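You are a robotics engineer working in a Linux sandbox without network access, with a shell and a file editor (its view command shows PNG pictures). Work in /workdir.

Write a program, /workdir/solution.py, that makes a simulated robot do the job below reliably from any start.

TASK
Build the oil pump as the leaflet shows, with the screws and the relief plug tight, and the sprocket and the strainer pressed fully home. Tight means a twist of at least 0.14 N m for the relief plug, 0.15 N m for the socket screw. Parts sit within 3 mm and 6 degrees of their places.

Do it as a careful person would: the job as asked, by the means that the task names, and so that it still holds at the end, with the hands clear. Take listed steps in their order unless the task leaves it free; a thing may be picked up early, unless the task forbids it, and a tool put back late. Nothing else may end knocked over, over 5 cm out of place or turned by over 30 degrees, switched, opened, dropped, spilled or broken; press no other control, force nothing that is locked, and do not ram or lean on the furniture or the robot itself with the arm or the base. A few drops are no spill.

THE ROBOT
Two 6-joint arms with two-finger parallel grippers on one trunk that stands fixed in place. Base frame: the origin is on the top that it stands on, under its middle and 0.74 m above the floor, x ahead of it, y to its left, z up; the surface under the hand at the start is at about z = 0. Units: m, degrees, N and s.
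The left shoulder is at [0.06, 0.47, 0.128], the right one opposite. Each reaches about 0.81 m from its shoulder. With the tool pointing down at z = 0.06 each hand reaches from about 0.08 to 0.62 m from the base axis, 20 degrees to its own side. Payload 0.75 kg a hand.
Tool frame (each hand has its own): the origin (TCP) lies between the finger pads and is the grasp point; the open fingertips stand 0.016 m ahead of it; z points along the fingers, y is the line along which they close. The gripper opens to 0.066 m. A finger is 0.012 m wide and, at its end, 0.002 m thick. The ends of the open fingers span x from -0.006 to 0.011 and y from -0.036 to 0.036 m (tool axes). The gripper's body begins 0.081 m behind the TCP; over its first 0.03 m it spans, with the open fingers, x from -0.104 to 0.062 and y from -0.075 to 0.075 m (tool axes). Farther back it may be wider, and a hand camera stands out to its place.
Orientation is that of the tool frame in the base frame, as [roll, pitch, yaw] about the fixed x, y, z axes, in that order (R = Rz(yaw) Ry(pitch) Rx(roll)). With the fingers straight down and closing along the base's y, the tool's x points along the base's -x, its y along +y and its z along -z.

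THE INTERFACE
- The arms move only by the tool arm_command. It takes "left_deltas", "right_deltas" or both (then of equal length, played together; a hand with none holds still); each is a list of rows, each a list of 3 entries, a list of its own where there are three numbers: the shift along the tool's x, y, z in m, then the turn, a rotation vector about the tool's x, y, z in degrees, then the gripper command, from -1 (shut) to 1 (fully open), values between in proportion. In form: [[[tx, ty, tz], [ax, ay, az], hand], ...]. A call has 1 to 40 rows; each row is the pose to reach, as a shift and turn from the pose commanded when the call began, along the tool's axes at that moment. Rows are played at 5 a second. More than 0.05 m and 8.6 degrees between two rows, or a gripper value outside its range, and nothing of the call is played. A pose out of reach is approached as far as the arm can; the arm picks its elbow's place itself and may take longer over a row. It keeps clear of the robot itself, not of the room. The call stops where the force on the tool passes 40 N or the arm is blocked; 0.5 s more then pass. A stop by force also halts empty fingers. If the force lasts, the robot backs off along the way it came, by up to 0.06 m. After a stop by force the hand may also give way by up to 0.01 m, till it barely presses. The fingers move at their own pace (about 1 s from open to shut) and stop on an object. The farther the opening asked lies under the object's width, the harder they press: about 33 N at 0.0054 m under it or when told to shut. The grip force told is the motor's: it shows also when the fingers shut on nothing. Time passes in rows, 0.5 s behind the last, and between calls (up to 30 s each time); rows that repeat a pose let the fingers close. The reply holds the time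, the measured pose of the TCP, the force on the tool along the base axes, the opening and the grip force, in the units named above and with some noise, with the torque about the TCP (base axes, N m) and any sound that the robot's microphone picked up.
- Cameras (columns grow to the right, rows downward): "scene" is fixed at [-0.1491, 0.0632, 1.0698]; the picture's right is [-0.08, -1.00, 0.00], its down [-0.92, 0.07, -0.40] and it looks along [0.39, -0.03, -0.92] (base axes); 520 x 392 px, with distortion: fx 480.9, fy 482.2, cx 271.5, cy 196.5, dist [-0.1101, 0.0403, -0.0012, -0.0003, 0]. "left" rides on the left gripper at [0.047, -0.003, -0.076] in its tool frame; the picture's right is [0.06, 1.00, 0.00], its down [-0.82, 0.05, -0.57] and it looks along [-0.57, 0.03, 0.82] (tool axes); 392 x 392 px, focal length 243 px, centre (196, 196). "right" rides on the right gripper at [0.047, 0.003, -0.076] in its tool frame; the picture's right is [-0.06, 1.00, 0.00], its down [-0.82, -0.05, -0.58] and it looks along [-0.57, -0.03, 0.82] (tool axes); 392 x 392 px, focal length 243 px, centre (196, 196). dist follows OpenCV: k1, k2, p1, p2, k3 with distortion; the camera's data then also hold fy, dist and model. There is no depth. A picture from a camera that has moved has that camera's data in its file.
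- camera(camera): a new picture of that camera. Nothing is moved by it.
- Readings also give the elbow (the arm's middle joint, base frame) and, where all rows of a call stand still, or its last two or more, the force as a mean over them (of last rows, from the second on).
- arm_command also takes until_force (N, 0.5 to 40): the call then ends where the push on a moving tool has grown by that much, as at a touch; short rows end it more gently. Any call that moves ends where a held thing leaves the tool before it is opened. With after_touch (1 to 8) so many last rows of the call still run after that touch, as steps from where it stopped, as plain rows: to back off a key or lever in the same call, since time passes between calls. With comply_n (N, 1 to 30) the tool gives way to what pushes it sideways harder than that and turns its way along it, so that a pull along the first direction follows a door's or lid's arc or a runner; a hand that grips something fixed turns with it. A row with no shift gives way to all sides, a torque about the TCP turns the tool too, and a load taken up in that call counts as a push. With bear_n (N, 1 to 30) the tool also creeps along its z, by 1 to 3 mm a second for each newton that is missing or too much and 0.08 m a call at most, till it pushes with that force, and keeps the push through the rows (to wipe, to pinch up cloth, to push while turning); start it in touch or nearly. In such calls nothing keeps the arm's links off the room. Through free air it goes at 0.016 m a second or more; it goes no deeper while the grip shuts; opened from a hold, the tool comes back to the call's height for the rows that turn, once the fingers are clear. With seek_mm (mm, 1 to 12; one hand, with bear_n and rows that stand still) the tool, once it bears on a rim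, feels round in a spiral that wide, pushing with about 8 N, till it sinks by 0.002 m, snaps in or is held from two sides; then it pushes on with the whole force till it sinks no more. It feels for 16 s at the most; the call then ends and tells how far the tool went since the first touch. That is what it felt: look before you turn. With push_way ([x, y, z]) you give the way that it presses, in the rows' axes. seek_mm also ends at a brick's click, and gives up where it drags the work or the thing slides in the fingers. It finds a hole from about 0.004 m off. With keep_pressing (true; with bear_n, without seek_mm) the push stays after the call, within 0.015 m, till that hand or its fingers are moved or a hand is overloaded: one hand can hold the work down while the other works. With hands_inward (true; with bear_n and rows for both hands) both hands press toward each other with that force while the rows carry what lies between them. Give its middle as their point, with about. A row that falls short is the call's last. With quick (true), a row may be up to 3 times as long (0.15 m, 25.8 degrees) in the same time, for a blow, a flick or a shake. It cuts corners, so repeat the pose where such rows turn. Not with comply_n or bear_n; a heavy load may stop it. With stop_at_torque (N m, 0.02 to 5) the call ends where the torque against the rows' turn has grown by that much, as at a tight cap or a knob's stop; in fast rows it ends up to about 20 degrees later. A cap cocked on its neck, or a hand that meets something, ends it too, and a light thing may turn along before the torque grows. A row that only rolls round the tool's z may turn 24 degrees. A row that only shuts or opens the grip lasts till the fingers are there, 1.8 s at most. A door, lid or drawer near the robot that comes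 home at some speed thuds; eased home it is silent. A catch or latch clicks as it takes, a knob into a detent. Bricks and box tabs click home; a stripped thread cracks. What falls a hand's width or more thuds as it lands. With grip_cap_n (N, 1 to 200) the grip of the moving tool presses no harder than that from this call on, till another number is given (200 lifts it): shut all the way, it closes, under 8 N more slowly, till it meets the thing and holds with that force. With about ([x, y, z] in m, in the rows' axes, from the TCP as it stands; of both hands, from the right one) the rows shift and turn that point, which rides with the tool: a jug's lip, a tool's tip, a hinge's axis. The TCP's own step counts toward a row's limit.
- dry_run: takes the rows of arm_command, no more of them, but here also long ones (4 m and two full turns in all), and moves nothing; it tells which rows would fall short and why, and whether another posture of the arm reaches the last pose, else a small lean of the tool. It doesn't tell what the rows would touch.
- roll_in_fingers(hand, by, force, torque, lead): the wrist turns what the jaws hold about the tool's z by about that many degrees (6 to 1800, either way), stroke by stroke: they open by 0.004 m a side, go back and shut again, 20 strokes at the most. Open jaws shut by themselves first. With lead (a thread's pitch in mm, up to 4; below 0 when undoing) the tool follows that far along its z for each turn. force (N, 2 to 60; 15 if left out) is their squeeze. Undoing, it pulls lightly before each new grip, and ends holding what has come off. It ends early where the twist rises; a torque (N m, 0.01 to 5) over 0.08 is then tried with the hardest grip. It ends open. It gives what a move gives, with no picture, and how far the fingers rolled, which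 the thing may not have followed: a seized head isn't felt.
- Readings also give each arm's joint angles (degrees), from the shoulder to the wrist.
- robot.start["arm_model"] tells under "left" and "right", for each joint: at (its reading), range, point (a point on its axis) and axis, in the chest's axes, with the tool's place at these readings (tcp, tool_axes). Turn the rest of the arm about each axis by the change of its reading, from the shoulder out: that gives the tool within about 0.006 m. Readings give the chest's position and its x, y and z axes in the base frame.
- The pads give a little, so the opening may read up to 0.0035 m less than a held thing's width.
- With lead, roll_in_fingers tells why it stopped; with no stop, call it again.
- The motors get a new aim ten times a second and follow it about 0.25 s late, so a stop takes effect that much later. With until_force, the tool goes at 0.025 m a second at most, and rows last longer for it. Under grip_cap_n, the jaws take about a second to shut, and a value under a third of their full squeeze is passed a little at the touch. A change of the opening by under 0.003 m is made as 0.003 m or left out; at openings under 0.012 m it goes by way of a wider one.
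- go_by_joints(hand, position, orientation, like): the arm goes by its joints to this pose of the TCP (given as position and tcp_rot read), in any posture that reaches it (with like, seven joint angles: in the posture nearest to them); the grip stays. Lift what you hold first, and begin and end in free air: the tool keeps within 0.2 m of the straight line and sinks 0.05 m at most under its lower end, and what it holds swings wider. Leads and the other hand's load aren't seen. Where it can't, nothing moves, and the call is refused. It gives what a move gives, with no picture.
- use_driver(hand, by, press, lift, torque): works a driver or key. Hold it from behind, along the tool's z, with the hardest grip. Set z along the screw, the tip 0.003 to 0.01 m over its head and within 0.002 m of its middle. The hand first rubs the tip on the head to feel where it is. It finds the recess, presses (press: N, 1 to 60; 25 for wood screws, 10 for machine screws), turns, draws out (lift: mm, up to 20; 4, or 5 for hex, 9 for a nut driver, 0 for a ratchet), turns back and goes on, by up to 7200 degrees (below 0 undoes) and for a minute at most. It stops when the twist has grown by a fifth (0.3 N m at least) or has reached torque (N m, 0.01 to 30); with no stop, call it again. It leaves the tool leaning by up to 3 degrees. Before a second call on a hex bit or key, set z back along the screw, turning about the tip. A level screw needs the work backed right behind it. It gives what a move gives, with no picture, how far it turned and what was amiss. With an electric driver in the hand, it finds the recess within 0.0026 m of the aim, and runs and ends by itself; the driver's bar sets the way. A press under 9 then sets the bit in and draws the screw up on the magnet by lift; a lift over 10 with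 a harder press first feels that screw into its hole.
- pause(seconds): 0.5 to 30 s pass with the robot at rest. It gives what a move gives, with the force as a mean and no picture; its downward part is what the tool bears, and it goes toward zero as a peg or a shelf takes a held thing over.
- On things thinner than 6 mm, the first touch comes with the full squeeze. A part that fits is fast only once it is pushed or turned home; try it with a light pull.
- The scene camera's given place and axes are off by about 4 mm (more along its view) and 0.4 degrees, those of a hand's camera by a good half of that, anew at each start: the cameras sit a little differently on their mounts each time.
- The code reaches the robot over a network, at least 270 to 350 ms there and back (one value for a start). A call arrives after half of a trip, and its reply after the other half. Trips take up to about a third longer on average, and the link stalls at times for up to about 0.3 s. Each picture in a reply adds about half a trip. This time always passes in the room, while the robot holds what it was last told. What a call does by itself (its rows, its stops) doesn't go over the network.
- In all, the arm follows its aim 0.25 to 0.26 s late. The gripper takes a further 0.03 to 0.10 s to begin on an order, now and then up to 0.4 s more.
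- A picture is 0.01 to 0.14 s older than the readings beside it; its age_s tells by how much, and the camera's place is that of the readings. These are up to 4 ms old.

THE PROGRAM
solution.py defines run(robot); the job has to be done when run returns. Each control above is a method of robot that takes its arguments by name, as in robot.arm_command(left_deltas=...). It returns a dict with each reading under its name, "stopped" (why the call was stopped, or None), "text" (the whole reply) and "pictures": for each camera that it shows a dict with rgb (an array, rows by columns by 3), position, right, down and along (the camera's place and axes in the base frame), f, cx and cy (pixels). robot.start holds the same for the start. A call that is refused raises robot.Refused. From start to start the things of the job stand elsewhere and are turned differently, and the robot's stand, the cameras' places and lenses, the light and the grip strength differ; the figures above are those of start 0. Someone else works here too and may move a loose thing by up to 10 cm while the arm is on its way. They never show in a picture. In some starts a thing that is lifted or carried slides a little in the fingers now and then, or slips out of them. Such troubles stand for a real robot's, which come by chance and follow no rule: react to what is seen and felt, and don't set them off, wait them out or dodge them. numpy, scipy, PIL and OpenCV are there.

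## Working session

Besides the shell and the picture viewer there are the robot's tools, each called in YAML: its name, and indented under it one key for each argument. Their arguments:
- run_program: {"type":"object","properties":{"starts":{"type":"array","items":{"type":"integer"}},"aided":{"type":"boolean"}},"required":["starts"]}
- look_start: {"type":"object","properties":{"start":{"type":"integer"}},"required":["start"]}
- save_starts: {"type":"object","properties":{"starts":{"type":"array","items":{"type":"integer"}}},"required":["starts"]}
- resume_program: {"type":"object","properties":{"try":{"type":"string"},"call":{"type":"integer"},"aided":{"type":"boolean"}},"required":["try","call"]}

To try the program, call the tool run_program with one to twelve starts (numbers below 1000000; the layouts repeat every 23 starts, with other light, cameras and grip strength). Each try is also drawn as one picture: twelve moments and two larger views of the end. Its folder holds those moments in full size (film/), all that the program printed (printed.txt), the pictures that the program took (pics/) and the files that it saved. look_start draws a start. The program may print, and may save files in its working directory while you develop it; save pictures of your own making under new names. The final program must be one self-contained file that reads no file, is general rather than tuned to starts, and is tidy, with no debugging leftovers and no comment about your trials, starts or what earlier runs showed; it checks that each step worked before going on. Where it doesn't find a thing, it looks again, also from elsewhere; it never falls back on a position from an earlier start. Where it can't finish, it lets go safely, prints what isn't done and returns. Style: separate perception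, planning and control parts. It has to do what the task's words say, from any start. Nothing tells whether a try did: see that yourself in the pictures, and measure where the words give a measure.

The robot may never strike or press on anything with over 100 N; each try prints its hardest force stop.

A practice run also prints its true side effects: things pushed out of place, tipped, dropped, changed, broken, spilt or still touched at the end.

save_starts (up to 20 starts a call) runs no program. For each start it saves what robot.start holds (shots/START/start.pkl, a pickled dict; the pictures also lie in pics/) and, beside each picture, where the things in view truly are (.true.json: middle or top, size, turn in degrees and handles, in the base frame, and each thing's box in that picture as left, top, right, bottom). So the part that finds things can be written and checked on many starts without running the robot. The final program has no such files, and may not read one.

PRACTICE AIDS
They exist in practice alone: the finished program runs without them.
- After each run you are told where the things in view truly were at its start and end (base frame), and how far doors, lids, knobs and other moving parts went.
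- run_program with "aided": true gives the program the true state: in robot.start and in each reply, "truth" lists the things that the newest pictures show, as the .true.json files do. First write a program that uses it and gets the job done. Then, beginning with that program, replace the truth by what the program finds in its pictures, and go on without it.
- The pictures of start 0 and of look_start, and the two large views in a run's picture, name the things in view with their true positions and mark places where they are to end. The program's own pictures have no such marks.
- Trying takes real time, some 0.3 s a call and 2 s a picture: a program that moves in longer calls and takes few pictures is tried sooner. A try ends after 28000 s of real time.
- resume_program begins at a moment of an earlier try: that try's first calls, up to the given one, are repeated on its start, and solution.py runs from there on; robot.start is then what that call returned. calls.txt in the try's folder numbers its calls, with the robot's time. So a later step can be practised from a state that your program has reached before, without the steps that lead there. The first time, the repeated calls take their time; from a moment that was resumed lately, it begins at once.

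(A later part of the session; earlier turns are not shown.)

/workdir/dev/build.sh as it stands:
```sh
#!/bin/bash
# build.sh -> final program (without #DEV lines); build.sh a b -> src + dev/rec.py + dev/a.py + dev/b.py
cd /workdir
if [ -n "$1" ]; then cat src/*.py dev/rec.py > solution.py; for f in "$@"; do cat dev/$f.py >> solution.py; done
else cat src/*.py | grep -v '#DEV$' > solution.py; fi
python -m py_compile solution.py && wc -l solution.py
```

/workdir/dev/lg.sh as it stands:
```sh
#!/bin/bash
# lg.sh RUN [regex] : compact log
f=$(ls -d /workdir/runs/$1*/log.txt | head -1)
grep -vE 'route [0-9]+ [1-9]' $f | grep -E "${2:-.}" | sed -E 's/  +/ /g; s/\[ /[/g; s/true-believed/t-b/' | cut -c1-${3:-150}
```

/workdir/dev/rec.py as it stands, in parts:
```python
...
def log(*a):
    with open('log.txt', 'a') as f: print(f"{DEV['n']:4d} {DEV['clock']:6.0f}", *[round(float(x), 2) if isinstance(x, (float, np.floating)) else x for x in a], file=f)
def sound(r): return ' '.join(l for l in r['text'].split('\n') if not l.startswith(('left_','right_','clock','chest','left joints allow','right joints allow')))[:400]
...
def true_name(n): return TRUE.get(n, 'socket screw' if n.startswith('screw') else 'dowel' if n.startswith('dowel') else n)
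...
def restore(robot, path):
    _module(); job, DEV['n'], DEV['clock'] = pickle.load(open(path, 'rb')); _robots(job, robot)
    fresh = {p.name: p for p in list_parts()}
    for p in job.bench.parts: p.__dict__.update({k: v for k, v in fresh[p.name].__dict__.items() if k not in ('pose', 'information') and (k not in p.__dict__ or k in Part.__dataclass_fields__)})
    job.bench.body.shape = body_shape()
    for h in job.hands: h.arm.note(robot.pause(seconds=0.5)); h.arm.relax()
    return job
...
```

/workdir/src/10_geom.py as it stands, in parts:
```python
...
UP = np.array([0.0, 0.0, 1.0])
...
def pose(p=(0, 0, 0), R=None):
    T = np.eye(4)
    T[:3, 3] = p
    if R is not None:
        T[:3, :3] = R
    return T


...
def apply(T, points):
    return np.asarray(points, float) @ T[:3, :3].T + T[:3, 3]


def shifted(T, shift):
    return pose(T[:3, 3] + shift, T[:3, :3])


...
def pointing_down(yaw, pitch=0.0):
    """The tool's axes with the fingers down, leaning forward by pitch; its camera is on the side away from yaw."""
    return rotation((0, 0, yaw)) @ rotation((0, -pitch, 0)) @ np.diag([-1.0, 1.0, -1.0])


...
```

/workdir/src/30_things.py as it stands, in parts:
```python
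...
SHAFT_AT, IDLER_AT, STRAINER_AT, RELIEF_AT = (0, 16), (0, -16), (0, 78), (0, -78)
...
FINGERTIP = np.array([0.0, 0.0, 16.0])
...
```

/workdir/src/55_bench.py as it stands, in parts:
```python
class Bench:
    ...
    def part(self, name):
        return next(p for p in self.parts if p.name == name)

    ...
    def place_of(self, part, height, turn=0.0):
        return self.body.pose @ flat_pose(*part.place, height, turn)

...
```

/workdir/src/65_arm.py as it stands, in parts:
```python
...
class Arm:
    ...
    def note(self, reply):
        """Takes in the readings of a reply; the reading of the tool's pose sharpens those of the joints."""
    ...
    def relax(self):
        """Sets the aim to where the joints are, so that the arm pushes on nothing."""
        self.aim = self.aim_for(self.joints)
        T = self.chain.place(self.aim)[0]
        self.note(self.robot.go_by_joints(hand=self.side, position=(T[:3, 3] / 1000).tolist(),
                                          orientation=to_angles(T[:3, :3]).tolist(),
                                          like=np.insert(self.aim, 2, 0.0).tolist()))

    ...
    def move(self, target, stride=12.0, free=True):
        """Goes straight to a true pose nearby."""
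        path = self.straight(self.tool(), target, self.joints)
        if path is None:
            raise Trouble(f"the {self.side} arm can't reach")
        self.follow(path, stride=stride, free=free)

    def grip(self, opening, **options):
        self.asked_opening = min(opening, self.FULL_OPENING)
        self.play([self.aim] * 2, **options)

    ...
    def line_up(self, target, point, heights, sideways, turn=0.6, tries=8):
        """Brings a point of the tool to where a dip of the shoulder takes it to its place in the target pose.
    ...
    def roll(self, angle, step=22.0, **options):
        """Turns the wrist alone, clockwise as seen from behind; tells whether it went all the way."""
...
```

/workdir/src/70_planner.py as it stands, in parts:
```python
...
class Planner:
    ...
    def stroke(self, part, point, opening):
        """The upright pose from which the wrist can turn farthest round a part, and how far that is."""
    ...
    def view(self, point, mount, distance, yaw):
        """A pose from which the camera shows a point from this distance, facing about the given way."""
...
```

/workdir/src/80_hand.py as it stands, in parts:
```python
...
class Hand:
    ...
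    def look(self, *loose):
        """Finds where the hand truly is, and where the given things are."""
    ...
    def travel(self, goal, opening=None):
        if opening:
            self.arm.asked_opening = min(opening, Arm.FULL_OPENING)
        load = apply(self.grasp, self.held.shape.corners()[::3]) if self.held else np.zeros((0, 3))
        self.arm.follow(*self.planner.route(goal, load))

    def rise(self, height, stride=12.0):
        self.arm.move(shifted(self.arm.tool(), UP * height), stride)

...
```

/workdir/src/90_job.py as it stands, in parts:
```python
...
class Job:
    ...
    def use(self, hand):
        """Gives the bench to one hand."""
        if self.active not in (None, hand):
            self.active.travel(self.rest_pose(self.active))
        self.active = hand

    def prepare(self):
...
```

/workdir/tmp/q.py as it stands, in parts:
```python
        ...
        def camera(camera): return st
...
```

```bash
cd /workdir && cat > dev/e2.py <<'E'
def yaw_now(hand, part):
    r = hand.eye.robot.camera(camera=hand.side); c = part.pose[:3, 3]
    tr = [t for t in r.get('truth', []) if t['name'] == true_name(part.name)]
    t = min(tr, key=lambda t: np.linalg.norm(np.array(t['centre'][:2]) * 1000 - c[:2])); return t['yaw'], t['foot_top_z']
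def experiment(robot):
    job = restore(robot, '/workdir/runs/029_start8/cp_screw_2_tight.pkl'); b = job.bench
    hand = job.hands[0]; arm = hand.arm; part = b.part('screw 2')
    start, span = hand.planner.stroke(part, b.place_of(part, 63.5)[:3, 3], 19)
    tool = pose(b.place_of(part, 63.5)[:3, 3] + FINGERTIP, start[:3, :3])
    arm.move(shifted(tool, UP * 14)); hand.look(); arm.move(tool, 6.0)
    for z, thrs in ((0, (0.08, 0.11, 0.14, 0.17, 0.2, 0.25)), (2.5, (0.11, 0.14, 0.17))):
      for thr in thrs:
        arm.line_up(shifted(tool, UP * z), FINGERTIP, (-0.5, 0.5), 0.6, 3.0, 4)
        arm.grip(0, grip_cap_n=200); before = arm.joints
        whole = arm.roll(40, 4.0, stop_at_torque=thr)
        log('thr', z, thr, 'whole', whole, (arm.joints - before) @ arm.chain.clockwise, 'twist', arm.twist, 'open', arm.opening, 'ff', arm.reply['left_finger_force'], 'z', apply(arm.tool(), FINGERTIP)[2])
        arm.relax(); arm.grip(19); log('yaw', yaw_now(hand, part)); arm.roll(-(arm.joints - before) @ arm.chain.clockwise)
    arm.line_up(tool, FINGERTIP, (-0.5, 0.5), 0.6, 3.0, 4)
    r = robot.roll_in_fingers(hand='left', by=60, force=33, torque=0.3); arm.note(r); log('rif', sound(r)); log('yaw', yaw_now(hand, part))
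    arm.relax(); hand.rise(45)
    # pictures of the key
    job.use(job.hands[1]); h = job.hands[1]
    for yaw in (40, 100):
        h.travel(h.planner.view(apply(b.key.pose, (0, 0, 55)), h.eye.mount, 200, yaw)); h.look()
E
dev/build.sh e2
```

```text
1684 solution.py
```

resume_program:
  try: "029_start8"
  call: 626
  aided: true

```text
start 8: the program ran to its end; ended at 1412 s after 102 calls; force stops 0; side effects: none; picture: runs/030_start8/film.png
truly, at the start (base frame, m): idler pin middle [0.25, 0.245, 0.023], turned -90.0 degrees; drive gear middle [0.25, 0.3, 0.05], turned -90.0 degrees; idler gear middle [0.013, 0.303, 0.012], turned -94.0 degrees; relief piston middle [0.225, -0.154, 0.015], turned -90.0 degrees; relief spring middle [0.225, -0.19, 0.015], turned -90.0 degrees; pump cover middle [0.257, 0.43, 0.014], turned -87.0 degrees; shaft seal middle [0.017, -0.243, 0.005], turned -68.0 degrees; relief plug middle [0.175, -0.228, 0.019], turned -90.0 degrees; chain sprocket middle [0.069, -0.326, 0.009], turned -73.0 degrees; oil strainer middle [0.16, 0.3, 0.044], turned -90.0 degrees; hex key middle [0.257, -0.228, 0.07], turned -90.0 degrees; leaflet middle [0.416, 0.068, 0.133], turned -83.0 degrees
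truly, at the end (base frame, m): drive gear middle [0.205, 0.061, 0.06], turned -119.0 degrees; pump cover middle [0.205, 0.045, 0.066], turned -90.0 degrees; shaft seal middle [0.017, -0.243, 0.005], turned -68.0 degrees; dowel middle [0.236, 0.029, 0.053], turned -91.0 degrees; dowel middle [0.174, 0.061, 0.053], turned -8.0 degrees; relief plug middle [0.205, -0.033, 0.068], turned 138.0 degrees; chain sprocket middle [0.069, -0.326, 0.009], turned -73.0 degrees; oil strainer middle [0.16, 0.3, 0.044], turned -90.0 degrees; socket screw middle [0.176, 0.09, 0.063], turned 119.0 degrees; socket screw middle [0.234, 0.0, 0.064], turned -16.0 degrees; socket screw middle [0.176, 0.0, 0.056], turned -141.0 degrees; hex key middle [0.257, -0.228, 0.07], turned -90.0 degrees; leaflet middle [0.416, 0.068, 0.133], turned -83.0 degrees
```

```bash
cd /workdir && dev/lg.sh 030 'thr|yaw \(|rif|look|Trace|Err' 300; python - <<'E'
import pickle,numpy as np,cv2
L=pickle.load(open('runs/030_start8/log.pkl','rb'))
ims=[cv2.resize(np.array(l[2]['pictures'][l[1]]['rgb'],np.uint8),None,fx=1.5,fy=1.5,interpolation=cv2.INTER_CUBIC) for l in L[-2:]]
cv2.imwrite('tmp/a.png',np.hstack(ims)[:,:,::-1])
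E
```

```text
 632 1250 look#0 (0.58, 378) [-0.56 -0.45 0.12 0.06 -0.02 0.02] 
 638 1261 thr 0 0.08 whole False 13.52 twist -0.01 open 11.5 ff 32.7 z 63.75
 641 1264 yaw (-137.0, [0.042, 0.07])
 645 1272 thr 0 0.11 whole False 25.66 twist 0.0 open 11.5 ff 32.9 z 64.08
 648 1274 yaw (-137.0, [0.042, 0.07])
 655 1288 thr 0 0.14 whole False 29.91 twist 0.02 open 11.7 ff 32.8 z 63.19
 658 1290 yaw (-138.0, [0.042, 0.07])
 662 1299 thr 0 0.17 whole False 33.92 twist 0.0 open 12.0 ff 32.9 z 63.81
 665 1301 yaw (-138.0, [0.042, 0.07])
 672 1317 thr 0 0.2 whole True 38.18 twist 0.21 open 12.0 ff 32.9 z 64.1
 675 1320 yaw (-139.0, [0.042, 0.07])
 682 1334 thr 0 0.25 whole True 38.7 twist 0.19 open 12.0 ff 33.5 z 63.7
 685 1337 yaw (-139.0, [0.042, 0.07])
 693 1351 thr 2.5 0.11 whole False 20.57 twist 0.05 open 10.6 ff 32.8 z 67.49
 696 1353 yaw (-139.0, [0.042, 0.07])
 704 1366 thr 2.5 0.14 whole False 20.69 twist -0.01 open 10.6 ff 32.9 z 65.89
 707 1369 yaw (-141.0, [0.042, 0.07])
 711 1375 thr 2.5 0.17 whole False 22.94 twist 0.04 open 10.6 ff 33.2 z 66.41
 714 1378 yaw (-141.0, [0.042, 0.07])
 720 1394 rif fingers rolled: 60.0 strokes: 1
 721 1394 yaw (-141.0, [0.042, 0.07])
 726 1406 look#1 (0.86, 139) [-0.05 0.69 0.38 -0.09 0.02 0.03] 
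 728 1411 look#2 (0.73, 583) [1.04 -1.2 0.16 0.01 0.3 0.21] 
```

View /workdir/tmp/a.png

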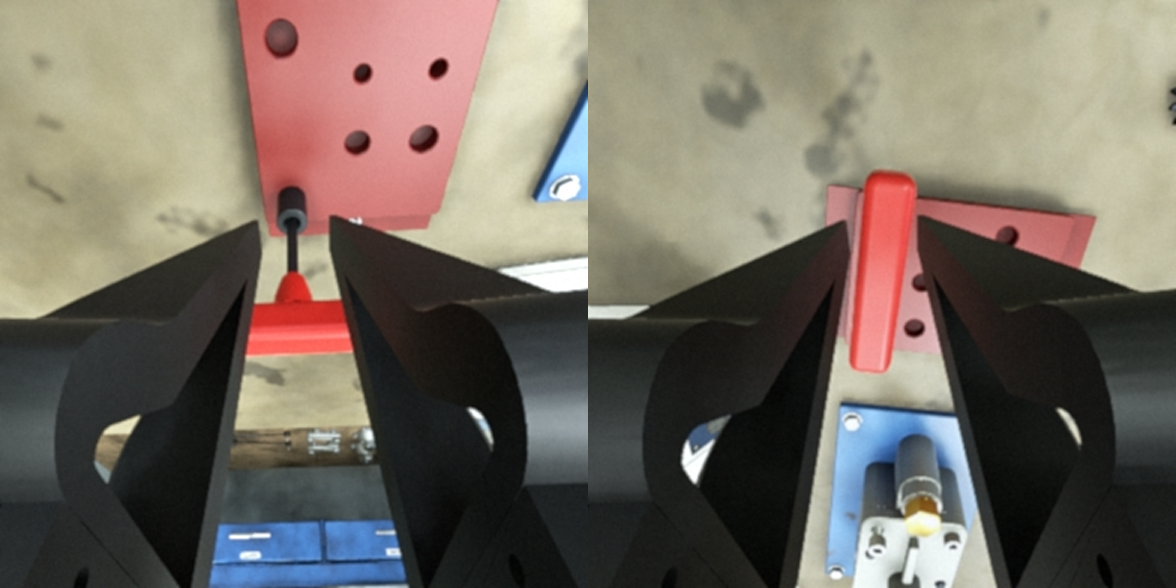

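```bash
cd /workdir && python - <<'E'
import pickle,glob,numpy as np,os
for f in sorted(glob.glob('runs/*/rec.pkl')):
    if not any(k in f for k in ('009','010','027','026','008')): continue
    try: st,L=pickle.load(open(f,'rb'))
    except Exception as e: continue
    o=[]
    for s in ('left','right'):
        v=[(r[s+'_finger_force'],r[s+'_opening']) for n,k,r in L if isinstance(r,dict) and s+'_finger_force' in r and r[s+'_finger_force']>20]
        o.append(np.round(np.median([a for a,b in v]),1) if v else None)
    print(f,o)
E
ls runs | tr '\n' ' '
```

```text
runs/009_start10/rec.pkl [None, None]
runs/009_start3/rec.pkl [None, None]
runs/010_start1/rec.pkl [None, None]
runs/010_start10/rec.pkl [None, None]
runs/026_start10/rec.pkl [None, None]
runs/026_start3/rec.pkl [np.float64(31.9), np.float64(32.0)]
runs/026_start8/rec.pkl [np.float64(33.0), np.float64(32.9)]
runs/027_start10/rec.pkl [np.float64(32.4), np.float64(33.0)]
runs/027_start3/rec.pkl [np.float64(31.5), np.float64(31.8)]
runs/027_start8/rec.pkl [np.float64(32.5), np.float64(33.1)]
002_start1 003_start10 004_start10 005_start10 006_start10 007_start10 008_start3 008_start5 008_start7 009_start10 009_start3 010_start1 010_start10 011_start10 012_start10 013_start10 013_start3 014_start10 015_start10 016_start10 017_start10 018_start10 019_start10 020_start10 021_start10 022_start10 023_start10 023_start3 023_start7 024_start3 025_start3 026_start10 026_start3 026_start8 027_start10 027_start3 027_start8 028_start8 029_start8 030_start8 
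```

```bash
cd /workdir && cat > dev/e3.py <<'E'
def experiment(robot):
    job = Job(robot); job.prepare(); b = job.bench
    hand = job.hands[0]; arm = hand.arm; job.use(hand)
    p = apply(b.body.pose, (*RELIEF_AT, 56)); tool = pose(p + FINGERTIP, pointing_down(-60))
    hand.travel(shifted(tool, UP * 40), 44); hand.look(); arm.move(shifted(tool, UP * 14)); hand.look(); arm.move(tool, 6.0)
    arm.line_up(tool, FINGERTIP, (-0.5, 0.5), 0.6, 3.0, 4)
    out = []
    for shut in (0, 1):
        if shut: arm.grip(0, grip_cap_n=200)
        for way in (1, -1):
            t = []
            for k in range(6):
                arm.roll(way * 10, 5.0); t.append(arm.twist)
            out.append(np.mean(t[1:]))
    print('twists', np.array(out), 'net', round((out[2] - out[3] - out[0] + out[1]) / 2, 3), 'open', arm.opening, 'ff', arm.reply['left_finger_force'])
    arm.relax(); arm.grip(44); hand.rise(45)
E
dev/build.sh e3
```

```text
1676 solution.py
```

run_program:
  starts: [8,0,1,2,4,5,6,7]
  aided: true

```text
start 8: the program ran to its end; ended at 104 s after 60 calls; force stops 0; side effects: none; picture: runs/031_start8/film.png
truly, at the start (base frame, m): idler pin middle [0.25, 0.245, 0.023], turned -90.0 degrees; drive gear middle [0.25, 0.3, 0.05], turned -90.0 degrees; idler gear middle [0.013, 0.303, 0.012], turned -94.0 degrees; relief piston middle [0.225, -0.154, 0.015], turned -90.0 degrees; relief spring middle [0.225, -0.19, 0.015], turned -90.0 degrees; pump cover middle [0.257, 0.43, 0.014], turned -87.0 degrees; shaft seal middle [0.017, -0.243, 0.005], turned -68.0 degrees; relief plug middle [0.175, -0.228, 0.019], turned -90.0 degrees; chain sprocket middle [0.069, -0.326, 0.009], turned -73.0 degrees; oil strainer middle [0.16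, 0.3, 0.044], turned -90.0 degrees; hex key middle [0.257, -0.228, 0.07], turned -90.0 degrees; leaflet middle [0.416, 0.068, 0.133], turned -83.0 degrees
truly, at the end (base frame, m): idler gear middle [0.013, 0.303, 0.012], turned -94.0 degrees; relief piston middle [0.225, -0.154, 0.015], turned -90.0 degrees; relief spring middle [0.225, -0.19, 0.015], turned -90.0 degrees; pump cover middle [0.257, 0.43, 0.014], turned -87.0 degrees; shaft seal middle [0.017, -0.243, 0.005], turned -68.0 degrees; relief plug middle [0.175, -0.228, 0.019], turned -90.0 degrees; chain sprocket middle [0.069, -0.326, 0.009], turned -73.0 degrees; oil strainer middle [0.16, 0.3, 0.044], turned -90.0 degrees; socket screw middle [0.157, -0.19, 0.018], turned -90.0 degrees; hex key middle [0.257, -0.228, 0.07], turned -90.0 degrees; leaflet middle [0.416, 0.068, 0.133], turned -83.0 degrees
twists [ 0.02 -0.01  0.84 -0.82] net 0.812 open 29.7 ff 32.5

start 0: the program ran to its end; ended at 108 s after 63 calls; force stops 0; side effects: none; picture: runs/031_start0/film.png
truly, at the start (base frame, m): idler pin middle [0.3, 0.295, 0.023], turned -90.0 degrees; drive gear middle [0.3, 0.349, 0.05], turned -90.0 degrees; relief piston middle [0.275, -0.104, 0.015], turned -90.0 degrees; relief spring middle [0.275, -0.14, 0.015], turned -90.0 degrees; pump cover middle [0.413, 0.411, 0.014], turned -54.0 degrees; shaft seal middle [0.222, -0.25, 0.005], turned -102.0 degrees; relief plug middle [0.225, -0.178, 0.019], turned -90.0 degrees; chain sprocket middle [0.246, -0.318, 0.009], turned -109.0 degrees; oil strainer middle [0.21, 0.35, 0.044], turned -90.0 degrees; socket screw middle [0.207, -0.14, 0.018], turned -90.0 degrees; socket screw middle [0.207, -0.104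, 0.018], turned -90.0 degrees; socket screw middle [0.241, -0.14, 0.018], turned -90.0 degrees; socket screw middle [0.241, -0.104, 0.018], turned -90.0 degrees; hex key middle [0.307, -0.178, 0.07], turned -90.0 degrees; leaflet middle [0.507, -0.025, 0.133], turned -71.0 degrees
truly, at the end (base frame, m): drive gear middle [0.3, 0.349, 0.05], turned -90.0 degrees; relief piston middle [0.275, -0.104, 0.015], turned -90.0 degrees; relief spring middle [0.275, -0.14, 0.015], turned -90.0 degrees; pump cover middle [0.413, 0.411, 0.014], turned -54.0 degrees; shaft seal middle [0.222, -0.25, 0.005], turned -102.0 degrees; relief plug middle [0.225, -0.178, 0.019], turned -90.0 degrees; chain sprocket middle [0.246, -0.318, 0.009], turned -109.0 degrees; oil strainer middle [0.21, 0.35, 0.044], turned -90.0 degrees; socket screw middle [0.207, -0.14, 0.018], turned -90.0 degrees; socket screw middle [0.207, -0.104, 0.018], turned -90.0 degrees; socket screw middle [0.241, -0.14, 0.018], turned -90.0 degrees; socket screw middle [0.241, -0.104, 0.018], turned -90.0 degrees; hex key middle [0.307, -0.178, 0.07], turned -90.0 degrees; leaflet middle [0.507, -0.025, 0.133], turned -71.0 degrees
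twists [ 0.02 -0.03  0.81 -1.02] net 0.893 open 29.8 ff 32.8

start 1: the program ran to its end; ended at 104 s after 61 calls; force stops 0; side effects: none; picture: runs/031_start1/film.png
truly, at the start (base frame, m): idler pin middle [0.3, 0.295, 0.023], turned -90.0 degrees; drive gear middle [0.3, 0.349, 0.05], turned -90.0 degrees; idler gear middle [0.238, 0.421, 0.012], turned -77.0 degrees; relief piston middle [0.275, -0.104, 0.015], turned -90.0 degrees; relief spring middle [0.275, -0.14, 0.015], turned -90.0 degrees; pump cover middle [0.349, 0.493, 0.014], turned -82.0 degrees; shaft seal middle [0.087, -0.115, 0.005], turned -97.0 degrees; relief plug middle [0.225, -0.178, 0.019], turned -90.0 degrees; chain sprocket middle [0.249, -0.295, 0.009], turned -56.0 degrees; oil strainer middle [0.21, 0.35, 0.044], turned -90.0 degrees; socket screw middle [0.207, -0.14, 0.018], turned -90.0 degrees; socket screw middle [0.207, -0.104, 0.018], turned -90.0 degrees; socket screw middle [0.241, -0.14, 0.018], turned -90.0 degrees; socket screw middle [0.241, -0.104, 0.018], turned -90.0 degrees; hex key middle [0.307, -0.178, 0.07], turned -90.0 degrees; leaflet middle [0.491, 0.159, 0.133], turned -75.0 degrees
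truly, at the end (base frame, m): drive gear middle [0.3, 0.349, 0.05], turned -90.0 degrees; idler gear middle [0.238, 0.421, 0.012], turned -77.0 degrees; relief piston middle [0.275, -0.104, 0.015], turned -90.0 degrees; relief spring middle [0.275, -0.14, 0.015], turned -90.0 degrees; pump cover middle [0.349, 0.493, 0.014], turned -82.0 degrees; shaft seal middle [0.087, -0.115, 0.005], turned -97.0 degrees; relief plug middle [0.225, -0.178, 0.019], turned -90.0 degrees; chain sprocket middle [0.249, -0.295, 0.009], turned -56.0 degrees; oil strainer middle [0.21, 0.35, 0.044], turned -90.0 degrees; socket screw middle [0.207, -0.14, 0.018], turned -90.0 degrees; socket screw middle [0.207, -0.104, 0.018], turned -90.0 degrees; socket screw middle [0.241, -0.14, 0.018], turned -90.0 degrees; socket screw middle [0.241, -0.104, 0.018], turned -90.0 degrees; hex key middle [0.307, -0.178, 0.07], turned -90.0 degrees; leaflet middle [0.491, 0.159, 0.133], turned -75.0 degrees
twists [ 0.01 -0.01  0.8  -0.81] net 0.796 open 29.7 ff 33.1

start 2: the program ran to its end; ended at 105 s after 59 calls; force stops 0; side effects: none; picture: runs/031_start2/film.png
truly, at the start (base frame, m): idler pin middle [0.3, 0.295, 0.023], turned -90.0 degrees; drive gear middle [0.3, 0.35, 0.05], turned -90.0 degrees; idler gear middle [0.097, 0.317, 0.012], turned -60.0 degrees; relief piston middle [0.275, -0.104, 0.015], turned -90.0 degrees; relief spring middle [0.275, -0.14, 0.015], turned -90.0 degrees; pump cover middle [0.366, 0.489, 0.014], turned -73.0 degrees; shaft seal middle [0.067, -0.157, 0.005], turned -54.0 degrees; relief plug middle [0.225, -0.178, 0.019], turned -90.0 degrees; chain sprocket middle [0.252, -0.278, 0.009], turned -72.0 degrees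; oil strainer middle [0.21, 0.35, 0.044], turned -90.0 degrees; socket screw middle [0.207, -0.14, 0.018], turned -90.0 degrees; socket screw middle [0.207, -0.104, 0.018], turned -90.0 degrees; socket screw middle [0.241, -0.14, 0.018], turned -90.0 degrees; socket screw middle [0.241, -0.104, 0.018], turned -90.0 degrees; hex key middle [0.307, -0.178, 0.07], turned -90.0 degrees; leaflet middle [0.499, 0.108, 0.133], turned -83.0 degrees
truly, at the end (base frame, m): idler pin middle [0.3, 0.295, 0.023], turned -90.0 degrees; drive gear middle [0.3, 0.35, 0.05], turned -90.0 degrees; idler gear middle [0.097, 0.317, 0.012], turned -60.0 degrees; relief piston middle [0.275, -0.104, 0.015], turned -90.0 degrees; relief spring middle [0.275, -0.14, 0.015], turned -90.0 degrees; pump cover middle [0.366, 0.489, 0.014], turned -73.0 degrees; shaft seal middle [0.067, -0.157, 0.005], turned -54.0 degrees; relief plug middle [0.225, -0.178, 0.019], turned -90.0 degrees; chain sprocket middle [0.252, -0.278, 0.009], turned -72.0 degrees; oil strainer middle [0.21, 0.35, 0.044], turned -90.0 degrees; socket screw middle [0.207, -0.14, 0.018], turned -90.0 degrees; socket screw middle [0.207, -0.104, 0.018], turned -90.0 degrees; socket screw middle [0.241, -0.14, 0.018], turned -90.0 degrees; socket screw middle [0.241, -0.104, 0.018], turned -90.0 degrees; hex key middle [0.307, -0.178, 0.07], turned -90.0 degrees; leaflet middle [0.499, 0.108, 0.133], turned -83.0 degrees
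twists [-0.   -0.04  0.82 -0.82] net 0.801 open 29.9 ff 25.0

start 4: the program ran to its end; ended at 103 s after 59 calls; force stops 0; side effects: none; picture: runs/031_start4/film.png
truly, at the start (base frame, m): idler pin middle [0.3, 0.295, 0.023], turned -90.0 degrees; drive gear middle [0.3, 0.349, 0.05], turned -90.0 degrees; relief piston middle [0.275, -0.104, 0.015], turned -90.0 degrees; relief spring middle [0.275, -0.14, 0.015], turned -90.0 degrees; pump cover middle [0.418, 0.444, 0.014], turned -73.0 degrees; shaft seal middle [0.094, -0.134, 0.005], turned -90.0 degrees; dowel middle [0.247, 0.29, 0.016], turned -90.0 degrees; relief plug middle [0.225, -0.178, 0.019], turned -90.0 degrees; chain sprocket middle [0.296, -0.305, 0.009], turned -80.0 degrees; oil strainer middle [0.21, 0.35, 0.044], turned -90.0 degrees; socket screw middle [0.207, -0.14, 0.018], turned -90.0 degrees; socket screw middle [0.207, -0.104, 0.018], turned -90.0 degrees; socket screw middle [0.241, -0.14, 0.018], turned -90.0 degrees; socket screw middle [0.241, -0.104, 0.018], turned -90.0 degrees; hex key middle [0.307, -0.178, 0.07], turned -90.0 degrees; leaflet middle [0.472, 0.058, 0.133], turned -80.0 degrees
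truly, at the end (base frame, m): drive gear middle [0.3, 0.349, 0.05], turned -90.0 degrees; idler gear middle [0.304, 0.412, 0.012], turned -89.0 degrees; relief piston middle [0.275, -0.104, 0.015], turned -90.0 degrees; relief spring middle [0.275, -0.14, 0.015], turned -90.0 degrees; pump cover middle [0.418, 0.444, 0.014], turned -73.0 degrees; shaft seal middle [0.094, -0.134, 0.005], turned -90.0 degrees; relief plug middle [0.225, -0.178, 0.019], turned -90.0 degrees; chain sprocket middle [0.296, -0.305, 0.009], turned -80.0 degrees; oil strainer middle [0.21, 0.35, 0.044], turned -90.0 degrees; socket screw middle [0.207, -0.14, 0.018], turned -90.0 degrees; socket screw middle [0.207, -0.104, 0.018], turned -90.0 degrees; socket screw middle [0.241, -0.14, 0.018], turned -90.0 degrees; socket screw middle [0.241, -0.104, 0.018], turned -90.0 degrees; hex key middle [0.307, -0.178, 0.07], turned -90.0 degrees; leaflet middle [0.472, 0.058, 0.133], turned -80.0 degrees
twists [ 0.02 -0.02  0.82 -0.83] net 0.801 open 29.8 ff 32.9

start 5: the program ran to its end; ended at 104 s after 60 calls; force stops 0; side effects: none; picture: runs/031_start5/film.png
truly, at the start (base frame, m): idler pin middle [0.25, 0.245, 0.023], turned -90.0 degrees; drive gear middle [0.25, 0.299, 0.05], turned -90.0 degrees; idler gear middle [0.06, 0.337, 0.012], turned -66.0 degrees; relief piston middle [0.225, -0.154, 0.015], turned -90.0 degrees; relief spring middle [0.225, -0.19, 0.015], turned -90.0 degrees; pump cover middle [0.333, 0.437, 0.014], turned -97.0 degrees; shaft seal middle [0.008, -0.17, 0.005], turned -128.0 degrees; relief plug middle [0.175, -0.228, 0.019], turned -90.0 degrees; chain sprocket middle [0.251, -0.352, 0.009], turned -124.0 degrees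; oil strainer middle [0.16, 0.3, 0.044], turned -90.0 degrees; socket screw middle [0.157, -0.19, 0.018], turned -90.0 degrees; socket screw middle [0.157, -0.154, 0.018], turned -90.0 degrees; socket screw middle [0.191, -0.19, 0.018], turned -90.0 degrees; socket screw middle [0.191, -0.154, 0.018], turned -90.0 degrees; hex key middle [0.257, -0.228, 0.07], turned -90.0 degrees; leaflet middle [0.437, 0.118, 0.133], turned -82.0 degrees
truly, at the end (base frame, m): idler pin middle [0.25, 0.245, 0.023], turned -90.0 degrees; idler gear middle [0.06, 0.337, 0.012], turned -66.0 degrees; relief piston middle [0.225, -0.154, 0.015], turned -90.0 degrees; relief spring middle [0.225, -0.19, 0.015], turned -90.0 degrees; pump cover middle [0.333, 0.437, 0.014], turned -97.0 degrees; shaft seal middle [0.008, -0.17, 0.005], turned -128.0 degrees; relief plug middle [0.175, -0.228, 0.019], turned -90.0 degrees; chain sprocket middle [0.251, -0.352, 0.009], turned -124.0 degrees; oil strainer middle [0.16, 0.3, 0.044], turned -90.0 degrees; socket screw middle [0.157, -0.19, 0.018], turned -90.0 degrees; socket screw middle [0.157, -0.154, 0.018], turned -90.0 degrees; socket screw middle [0.191, -0.19, 0.018], turned -90.0 degrees; socket screw middle [0.191, -0.154, 0.018], turned -90.0 degrees; hex key middle [0.257, -0.228, 0.07], turned -90.0 degrees; leaflet middle [0.437, 0.118, 0.133], turned -82.0 degrees
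twists [ 0.02 -0.01  0.84 -0.84] net 0.822 open 29.6 ff 32.2

start 6: the program ran to its end; ended at 9 s after 5 calls; force stops 0; side effects: none; picture: runs/031_start6/film.png
truly, at the start (base frame, m): idler pin middle [0.3, 0.295, 0.023], turned -90.0 degrees; drive gear middle [0.3, 0.349, 0.05], turned -90.0 degrees; idler gear middle [0.189, 0.471, 0.012], turned -116.0 degrees; relief piston middle [0.275, -0.104, 0.015], turned -90.0 degrees; relief spring middle [0.275, -0.14, 0.015], turned -90.0 degrees; pump cover middle [0.294, 0.493, 0.014], turned -105.0 degrees; shaft seal middle [0.076, -0.243, 0.005], turned -107.0 degrees; dowel middle [0.247, 0.29, 0.016], turned -90.0 degrees; relief plug middle [0.225, -0.178, 0.019], turned -90.0 degrees; chain sprocket middle [0.304, -0.313, 0.009], turned -113.0 degrees; oil strainer middle [0.21, 0.35, 0.044], turned -90.0 degrees; socket screw middle [0.207, -0.14, 0.018], turned -90.0 degrees; socket screw middle [0.207, -0.104, 0.018], turned -90.0 degrees; socket screw middle [0.241, -0.14, 0.018], turned -90.0 degrees; socket screw middle [0.241, -0.104, 0.018], turned -90.0 degrees; hex key middle [0.307, -0.178, 0.07], turned -90.0 degrees
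truly, at the end (base frame, m): idler pin middle [0.3, 0.295, 0.023], turned -90.0 degrees; drive gear middle [0.3, 0.349, 0.05], turned -90.0 degrees; idler gear middle [0.189, 0.471, 0.012], turned -116.0 degrees; relief piston middle [0.275, -0.104, 0.015], turned -90.0 degrees; relief spring middle [0.275, -0.14, 0.015], turned -90.0 degrees; pump cover middle [0.294, 0.493, 0.014], turned -105.0 degrees; shaft seal middle [0.076, -0.243, 0.005], turned -107.0 degrees; dowel middle [0.247, 0.29, 0.016], turned -90.0 degrees; relief plug middle [0.225, -0.178, 0.019], turned -90.0 degrees; chain sprocket middle [0.304, -0.313, 0.009], turned -113.0 degrees; oil strainer middle [0.21, 0.35, 0.044], turned -90.0 degrees; socket screw middle [0.207, -0.14, 0.018], turned -90.0 degrees; socket screw middle [0.207, -0.104, 0.018], turned -90.0 degrees; socket screw middle [0.241, -0.14, 0.018], turned -90.0 degrees; socket screw middle [0.241, -0.104, 0.018], turned -90.0 degrees; hex key middle [0.307, -0.178, 0.07], turned -90.0 degrees
Traceback (most recent call last):
  File "solution.py", line 1657, in run
    try: experiment(rec)
         ~~~~~~~~~~^^^^^
  File "solution.py", line 1662, in experiment
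    job = Job(robot); job.prepare(); b = job.bench
                      ~~~~~~~~~~~^^
  File "solution.py", line 1550, in prepare
    dev_truth(self)  #DEV
    ~~~~~~~~~^^^^^^
  File "solution.py", line 1637, in dev_truth
    t = tr['leaflet']; b.leaflet.pose = flat_pose(*np.array(t['centre'][:2]) * 1000, 0, t['yaw'] + 90) @ pose((-96, 0, 0))
        ~~^^^^^^^^^^^
KeyError: 'leaflet'

start 7: the program ran to its end; ended at 105 s after 60 calls; force stops 0; side effects: none; picture: runs/031_start7/film.png
truly, at the start (base frame, m): idler pin middle [0.3, 0.295, 0.023], turned -90.0 degrees; drive gear middle [0.3, 0.349, 0.05], turned -90.0 degrees; idler gear middle [0.08, 0.327, 0.012], turned -55.0 degrees; relief piston middle [0.275, -0.104, 0.015], turned -90.0 degrees; relief spring middle [0.275, -0.14, 0.015], turned -90.0 degrees; shaft seal middle [0.097, -0.188, 0.005], turned -55.0 degrees; relief plug middle [0.225, -0.178, 0.019], turned -90.0 degrees; chain sprocket middle [0.167, -0.314, 0.009], turned -101.0 degrees; oil strainer middle [0.21, 0.35, 0.044], turned -90.0 degrees; socket screw middle [0.207, -0.14, 0.018], turned -90.0 degrees; socket screw middle [0.207, -0.104, 0.018], turned -90.0 degrees; socket screw middle [0.241, -0.14, 0.018], turned -90.0 degrees; socket screw middle [0.241, -0.104, 0.018], turned -90.0 degrees; hex key middle [0.307, -0.178, 0.07], turned -90.0 degrees; leaflet middle [0.527, 0.108, 0.133], turned -82.0 degrees
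truly, at the end (base frame, m): drive gear middle [0.3, 0.349, 0.05], turned -90.0 degrees; idler gear middle [0.08, 0.327, 0.012], turned -55.0 degrees; relief piston middle [0.275, -0.104, 0.015], turned -90.0 degrees; relief spring middle [0.275, -0.14, 0.015], turned -90.0 degrees; pump cover middle [0.302, 0.455, 0.014], turned -98.0 degrees; shaft seal middle [0.097, -0.188, 0.005], turned -55.0 degrees; relief plug middle [0.225, -0.178, 0.019], turned -90.0 degrees; chain sprocket middle [0.167, -0.314, 0.009], turned -101.0 degrees; oil strainer middle [0.21, 0.35, 0.044], turned -90.0 degrees; socket screw middle [0.207, -0.14, 0.018], turned -90.0 degrees; socket screw middle [0.207, -0.104, 0.018], turned -90.0 degrees; socket screw middle [0.241, -0.14, 0.018], turned -90.0 degrees; socket screw middle [0.241, -0.104, 0.018], turned -90.0 degrees; hex key middle [0.307, -0.178, 0.07], turned -90.0 degrees; leaflet middle [0.527, 0.108, 0.133], turned -82.0 degrees
twists [ 0.01  0.01  0.84 -0.87] net 0.855 open 29.7 ff 33.2
```

```bash
cd /workdir && python - <<'E'
import pickle,numpy as np
for s in (8,0):
    st,L=pickle.load(open(f'runs/031_start{s}/rec.pkl','rb'))
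    print([(r['left_joint angles'][6],round(r['left_torque'][2],2),round(r['left_opening']*1000,1)) for n,k,r in L[-16:-3]])
E
cat > dev/e2.py <<'E'
def yaw_now(hand, part):
    r = hand.eye.robot.camera(camera=hand.side); c = part.pose[:3, 3]
    tr = [t for t in r.get('truth', []) if t['name'] == true_name(part.name)]
    t = min(tr, key=lambda t: np.linalg.norm(np.array(t['centre'][:2]) * 1000 - c[:2])); return t['yaw']
def experiment(robot):
    job = restore(robot, '/workdir/runs/029_start8/cp_screw_2_tight.pkl'); b = job.bench
    hand = job.hands[0]; arm = hand.arm; part = b.part('screw 2')
    start, span = hand.planner.stroke(part, b.place_of(part, 63.5)[:3, 3], 19)
    tool = pose(b.place_of(part, 63.5)[:3, 3] + FINGERTIP, start[:3, :3])
    arm.move(shifted(tool, UP * 14)); hand.look(); arm.move(tool, 6.0)
    for z, step, n in ((0, 7, 22), (-1.5, 7, 22), (2, 7, 22), (-1, 44, 5)):
        arm.line_up(shifted(tool, UP * z), FINGERTIP, (-0.4, 0.4), 0.5, 3.0, 4)
        arm.grip(0, grip_cap_n=200); before = arm.joints; out = []
        for k in range(n):
            arm.roll(step); out.append((arm.twist, arm.opening, (arm.aim - arm.joints) @ arm.chain.clockwise, apply(arm.tool(), FINGERTIP)[2]))
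        out = np.array(out)
        for k, nm in enumerate(('twist', 'open', 'lag', 'z')): log('res', nm, np.round(out[:, k] * (100 if k in (0, 2) else 10)).astype(int))
        arm.relax(); arm.grip(19); log('res yaw', z, yaw_now(hand, part)); arm.roll(-(arm.joints - before) @ arm.chain.clockwise)
    arm.relax(); hand.rise(45)
E
dev/build.sh e2
```

```text
[(13.8, 0.13, 29.9), (7.4, 0.66, 29.7), (-1.4, 0.79, 29.9), (-10.8, 0.92, 29.7), (-22.0, 0.69, 29.9), (-31.3, 0.84, 29.9), (-40.4, 0.93, 29.7), (-40.1, -0.57, 29.7), (-31.9, -0.79, 29.9), (-22.5, -0.92, 29.7), (-11.0, -0.68, 29.9), (-1.8, -0.79, 29.9), (7.8, -0.9, 29.7)]
[(0.7, 0.88, 29.8), (-6.8, 1.26, 29.8), (-7.0, 0.01, 29.8), (-10.3, 0.99, 29.8), (-19.7, 1.15, 29.8), (-31.7, 0.89, 29.8), (-40.1, 1.02, 29.8), (-40.1, -0.48, 29.8), (-32.4, -0.91, 29.8), (-23.6, -1.02, 29.8), (-14.8, -1.2, 29.8), (-2.8, -0.96, 29.8), (6.6, -1.02, 29.8)]
1679 solution.py
```

resume_program:
  try: "029_start8"
  call: 626
  aided: true

```text
start 8: the program ran to its end; ended at 1397 s after 112 calls; force stops 1, the hardest at 40 N; side effects: none; picture: runs/032_start8/film.png
truly, at the start (base frame, m): idler pin middle [0.25, 0.245, 0.023], turned -90.0 degrees; drive gear middle [0.25, 0.3, 0.05], turned -90.0 degrees; idler gear middle [0.013, 0.303, 0.012], turned -94.0 degrees; relief piston middle [0.225, -0.154, 0.015], turned -90.0 degrees; relief spring middle [0.225, -0.19, 0.015], turned -90.0 degrees; pump cover middle [0.257, 0.43, 0.014], turned -87.0 degrees; shaft seal middle [0.017, -0.243, 0.005], turned -68.0 degrees; relief plug middle [0.175, -0.228, 0.019], turned -90.0 degrees; chain sprocket middle [0.069, -0.326, 0.009], turned -73.0 degrees; oil strainer middle [0.16, 0.3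, 0.044], turned -90.0 degrees; hex key middle [0.257, -0.228, 0.07], turned -90.0 degrees; leaflet middle [0.416, 0.068, 0.133], turned -83.0 degrees
truly, at the end (base frame, m): drive gear middle [0.205, 0.061, 0.06], turned -119.0 degrees; pump cover middle [0.205, 0.045, 0.066], turned -90.0 degrees; shaft seal middle [0.017, -0.243, 0.005], turned -68.0 degrees; dowel middle [0.236, 0.029, 0.053], turned -91.0 degrees; dowel middle [0.174, 0.061, 0.053], turned -8.0 degrees; relief plug middle [0.205, -0.033, 0.068], turned 138.0 degrees; chain sprocket middle [0.069, -0.326, 0.009], turned -73.0 degrees; oil strainer middle [0.16, 0.3, 0.044], turned -90.0 degrees; socket screw middle [0.176, 0.09, 0.063], turned 119.0 degrees; socket screw middle [0.234, 0.0, 0.064], turned -16.0 degrees; socket screw middle [0.176, 0.0, 0.056], turned -144.0 degrees; hex key middle [0.257, -0.228, 0.07], turned -90.0 degrees; leaflet middle [0.416, 0.068, 0.133], turned -83.0 degrees
```

```bash
cd /workdir && dev/lg.sh 032 'res|Trace|Err' 300
```

```text
 657 1284 res twist [10 14 10 10 11 17 12 1 4 11 11 18 17 20 20 5 5 14 12 13 11 19]
 657 1284 res open [117 115 115 117 120 120 122 120 117 115 115 115 117 120 122 122 120 117 115 115 115 117]
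 657 1284 res lag [87 109 69 85 94 119 82 50 49 74 96 102 127 130 109 69 56 71 81 107 84 121]
 657 1284 res z [639 639 641 641 643 643 643 641 642 644 642 642 645 644 645 645 647 647 648 647 647 647]
 660 1287 res yaw 0 -139.0
 688 1326 res twist [8 9 9 11 19 19 14 10 3 12 8 15 18 25 14 18 8 6 14 15 17 15]
 688 1326 res open [117 115 115 115 117 120 122 122 120 117 115 115 115 120 122 122 120 117 115 115 115 117]
 688 1326 res lag [11 59 73 88 97 104 52 88 37 55 57 99 139 127 111 91 59 67 109 98 94 120]
 688 1326 res z [628 628 628 628 628 628 628 628 631 629 631 632 635 635 635 632 632 635 637 637 636 636]
 691 1328 res yaw -1.5 -141.0
 720 1369 res twist [-2 -6 14 24 28 19 15 2 2 2 4 -3 2 0 1 1 1 -2 2 5 0 0]
 720 1369 res open [115 108 106 108 110 115 117 0 0 0 0 0 0 0 0 0 0 0 0 0 0 0]
 720 1369 res lag [16 -33 71 185 205 173 113 1 21 32 -10 0 15 22 -5 18 18 18 38 19 14 49]
 720 1369 res z [661 662 662 663 661 662 666 674 673 675 676 678 679 681 682 683 684 685 685 689 691 691]
 723 1372 res yaw 2 -144.0
 732 1387 res twist [17 14 9 0 1]
 732 1387 res open [120 115 117 117 0]
 732 1387 res lag [98 108 71 14 9]
 732 1387 res z [630 633 637 635 636]
 735 1389 res yaw -1 -144.0
```

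```bash
cd /workdir
cat > dev/e2.py <<'E'
def yaw_now(hand, part):
    r = hand.eye.robot.camera(camera=hand.side); c = part.pose[:3, 3]
    tr = [t for t in r.get('truth', []) if t['name'] == true_name(part.name)]
    t = min(tr, key=lambda t: np.linalg.norm(np.array(t['centre'][:2]) * 1000 - c[:2])); return t['yaw']
def experiment(robot):
    job = restore(robot, '/workdir/runs/029_start8/cp_screw_2_tight.pkl'); b = job.bench
    hand = job.hands[0]; arm = hand.arm; part = b.part('screw 2')
    start, span = hand.planner.stroke(part, b.place_of(part, 63.5)[:3, 3], 19)
    tool = pose(b.place_of(part, 63.5)[:3, 3] + FINGERTIP, start[:3, :3])
    arm.move(shifted(tool, UP * 14)); hand.look(); arm.move(tool, 6.0)
    for z, dx in ((0, 1.5), (0, -1.5), (0.8, 0), (1.4, 0), (1.4, 0), (2, 0), (2, 0)):
        arm.line_up(shifted(tool @ pose((dx, 0, 0)), UP * z), FINGERTIP, (-0.25, 0.25), 0.4, 3.0, 6)
        arm.grip(0, grip_cap_n=200); before = arm.joints; out = []
        for k in range(16):
            arm.roll(4.5); out.append((arm.twist, arm.opening, (arm.aim - arm.joints) @ arm.chain.clockwise, apply(arm.tool(), FINGERTIP)[2]))
            if out[-1][2] > 2.2 or arm.opening < 5: break
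        out = np.array(out)
        for k, nm in enumerate(('twist', 'open', 'lag')): log('res', nm, np.round(out[:, k] * (100 if k in (0, 2) else 10)).astype(int))
        arm.relax(); arm.grip(19); log('res yaw', z, dx, out[[0, -1], 3], yaw_now(hand, part)); arm.roll(-(arm.joints - before) @ arm.chain.clockwise)
    arm.relax(); hand.rise(45)
E
dev/build.sh e2
```

```text
1680 solution.py
```

resume_program:
  try: "029_start8"
  call: 626
  aided: true

```text
start 8: the program ran to its end; ended at 1491 s after 179 calls; force stops 0; side effects: none; picture: runs/033_start8/film.png
truly, at the start (base frame, m): idler pin middle [0.25, 0.245, 0.023], turned -90.0 degrees; drive gear middle [0.25, 0.3, 0.05], turned -90.0 degrees; idler gear middle [0.013, 0.303, 0.012], turned -94.0 degrees; relief piston middle [0.225, -0.154, 0.015], turned -90.0 degrees; relief spring middle [0.225, -0.19, 0.015], turned -90.0 degrees; pump cover middle [0.257, 0.43, 0.014], turned -87.0 degrees; shaft seal middle [0.017, -0.243, 0.005], turned -68.0 degrees; relief plug middle [0.175, -0.228, 0.019], turned -90.0 degrees; chain sprocket middle [0.069, -0.326, 0.009], turned -73.0 degrees; oil strainer middle [0.16, 0.3, 0.044], turned -90.0 degrees; hex key middle [0.257, -0.228, 0.07], turned -90.0 degrees; leaflet middle [0.416, 0.068, 0.133], turned -83.0 degrees
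truly, at the end (base frame, m): drive gear middle [0.205, 0.061, 0.06], turned -119.0 degrees; pump cover middle [0.205, 0.045, 0.066], turned -90.0 degrees; shaft seal middle [0.017, -0.243, 0.005], turned -68.0 degrees; dowel middle [0.236, 0.029, 0.053], turned -91.0 degrees; dowel middle [0.174, 0.061, 0.053], turned -8.0 degrees; relief plug middle [0.205, -0.033, 0.068], turned 138.0 degrees; chain sprocket middle [0.069, -0.326, 0.009], turned -73.0 degrees; oil strainer middle [0.16, 0.3, 0.044], turned -90.0 degrees; socket screw middle [0.176, 0.09, 0.063], turned 119.0 degrees; socket screw middle [0.234, 0.0, 0.064], turned -16.0 degrees; socket screw middle [0.176, 0.0, 0.056], turned -148.0 degrees; hex key middle [0.257, -0.228, 0.07], turned -90.0 degrees; leaflet middle [0.416, 0.068, 0.133], turned -83.0 degrees
```

```bash
cd /workdir && ls runs | tail -1; dev/lg.sh 033 'res|Trace|Err|!' 200
```

```text
033_start8
 653 1281 ! left {} stopped in row 2 (left hand): the held thing left the tool; the commanded pose is now the measured one stopped in row 2 (left hand): the held thing left the tool; the commanded pos
 654 1282 res twist [-1 9 14 13 12 11 12 18 18 17 1 12 1]
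 654 1282 res open [117 115 115 115 115 115 117 117 120 120 113 110 0]
 654 1282 res lag [32 82 91 80 54 115 108 169 106 119 24 47 -12]
 657 1285 res yaw 0 1.5 [63.55 64.87] -138.0
 666 1301 res twist [1]
 666 1301 res open [0]
 666 1301 res lag [43]
 669 1304 res yaw 0 -1.5 [67.36 67.36] -138.0
 693 1338 res twist [1 -11 -7 11 21 24 29 23 25 18 10 13 7 4 -1 -3]
 693 1338 res open [115 110 108 106 108 108 110 115 115 117 120 120 120 117 115 113]
 693 1338 res lag [-1 -20 -8 87 151 181 158 153 149 143 82 91 71 32 18 -15]
 696 1340 res yaw 0.8 0 [65.62 65.96] -143.0
 720 1374 res twist [3 4 9 -11 2 24 27 23 23 17 14 17 10 5 2 -3]
 720 1374 res open [120 117 117 108 106 106 108 113 115 117 120 120 120 120 117 115]
 720 1374 res lag [48 30 77 -31 36 145 154 175 135 140 113 126 86 52 13 0]
 723 1377 res yaw 1.4 0 [64.88 66. ] -145.0
 747 1412 res twist [0 0 -5 -7 -3 19 27 25 23 21 20 17 11 6 6 0]
 747 1412 res open [117 115 113 108 106 106 108 110 115 117 120 120 120 120 117 115]
 747 1412 res lag [57 16 5 -39 31 104 188 214 168 148 144 98 64 33 18 8]
 750 1414 res yaw 1.4 0 [65.45 65.99] -146.0
 772 1446 res twist [5 1 -5 -9 -3 14 26 28 25 17 21 14 13 6 7 1]
 772 1446 res open [120 117 115 110 106 106 108 110 115 117 120 120 120 120 117 115]
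 772 1446 res lag [43 14 5 -28 -21 92 176 198 144 155 119 115 62 41 39 9]
 775 1448 res yaw 2 0 [65.54 65.88] -147.0
 799 1482 res twist [4 1 -7 -11 -8 11 27 24 25 23 21 15 12 7 6 5]
 799 1482 res open [120 117 113 108 106 106 106 108 113 115 117 117 120 117 117 115]
 799 1482 res lag [44 8 -19 -27 -28 80 158 175 190 156 139 131 69 71 49 12]
 802 1485 res yaw 2 0 [66.35 66.97] -148.0
```

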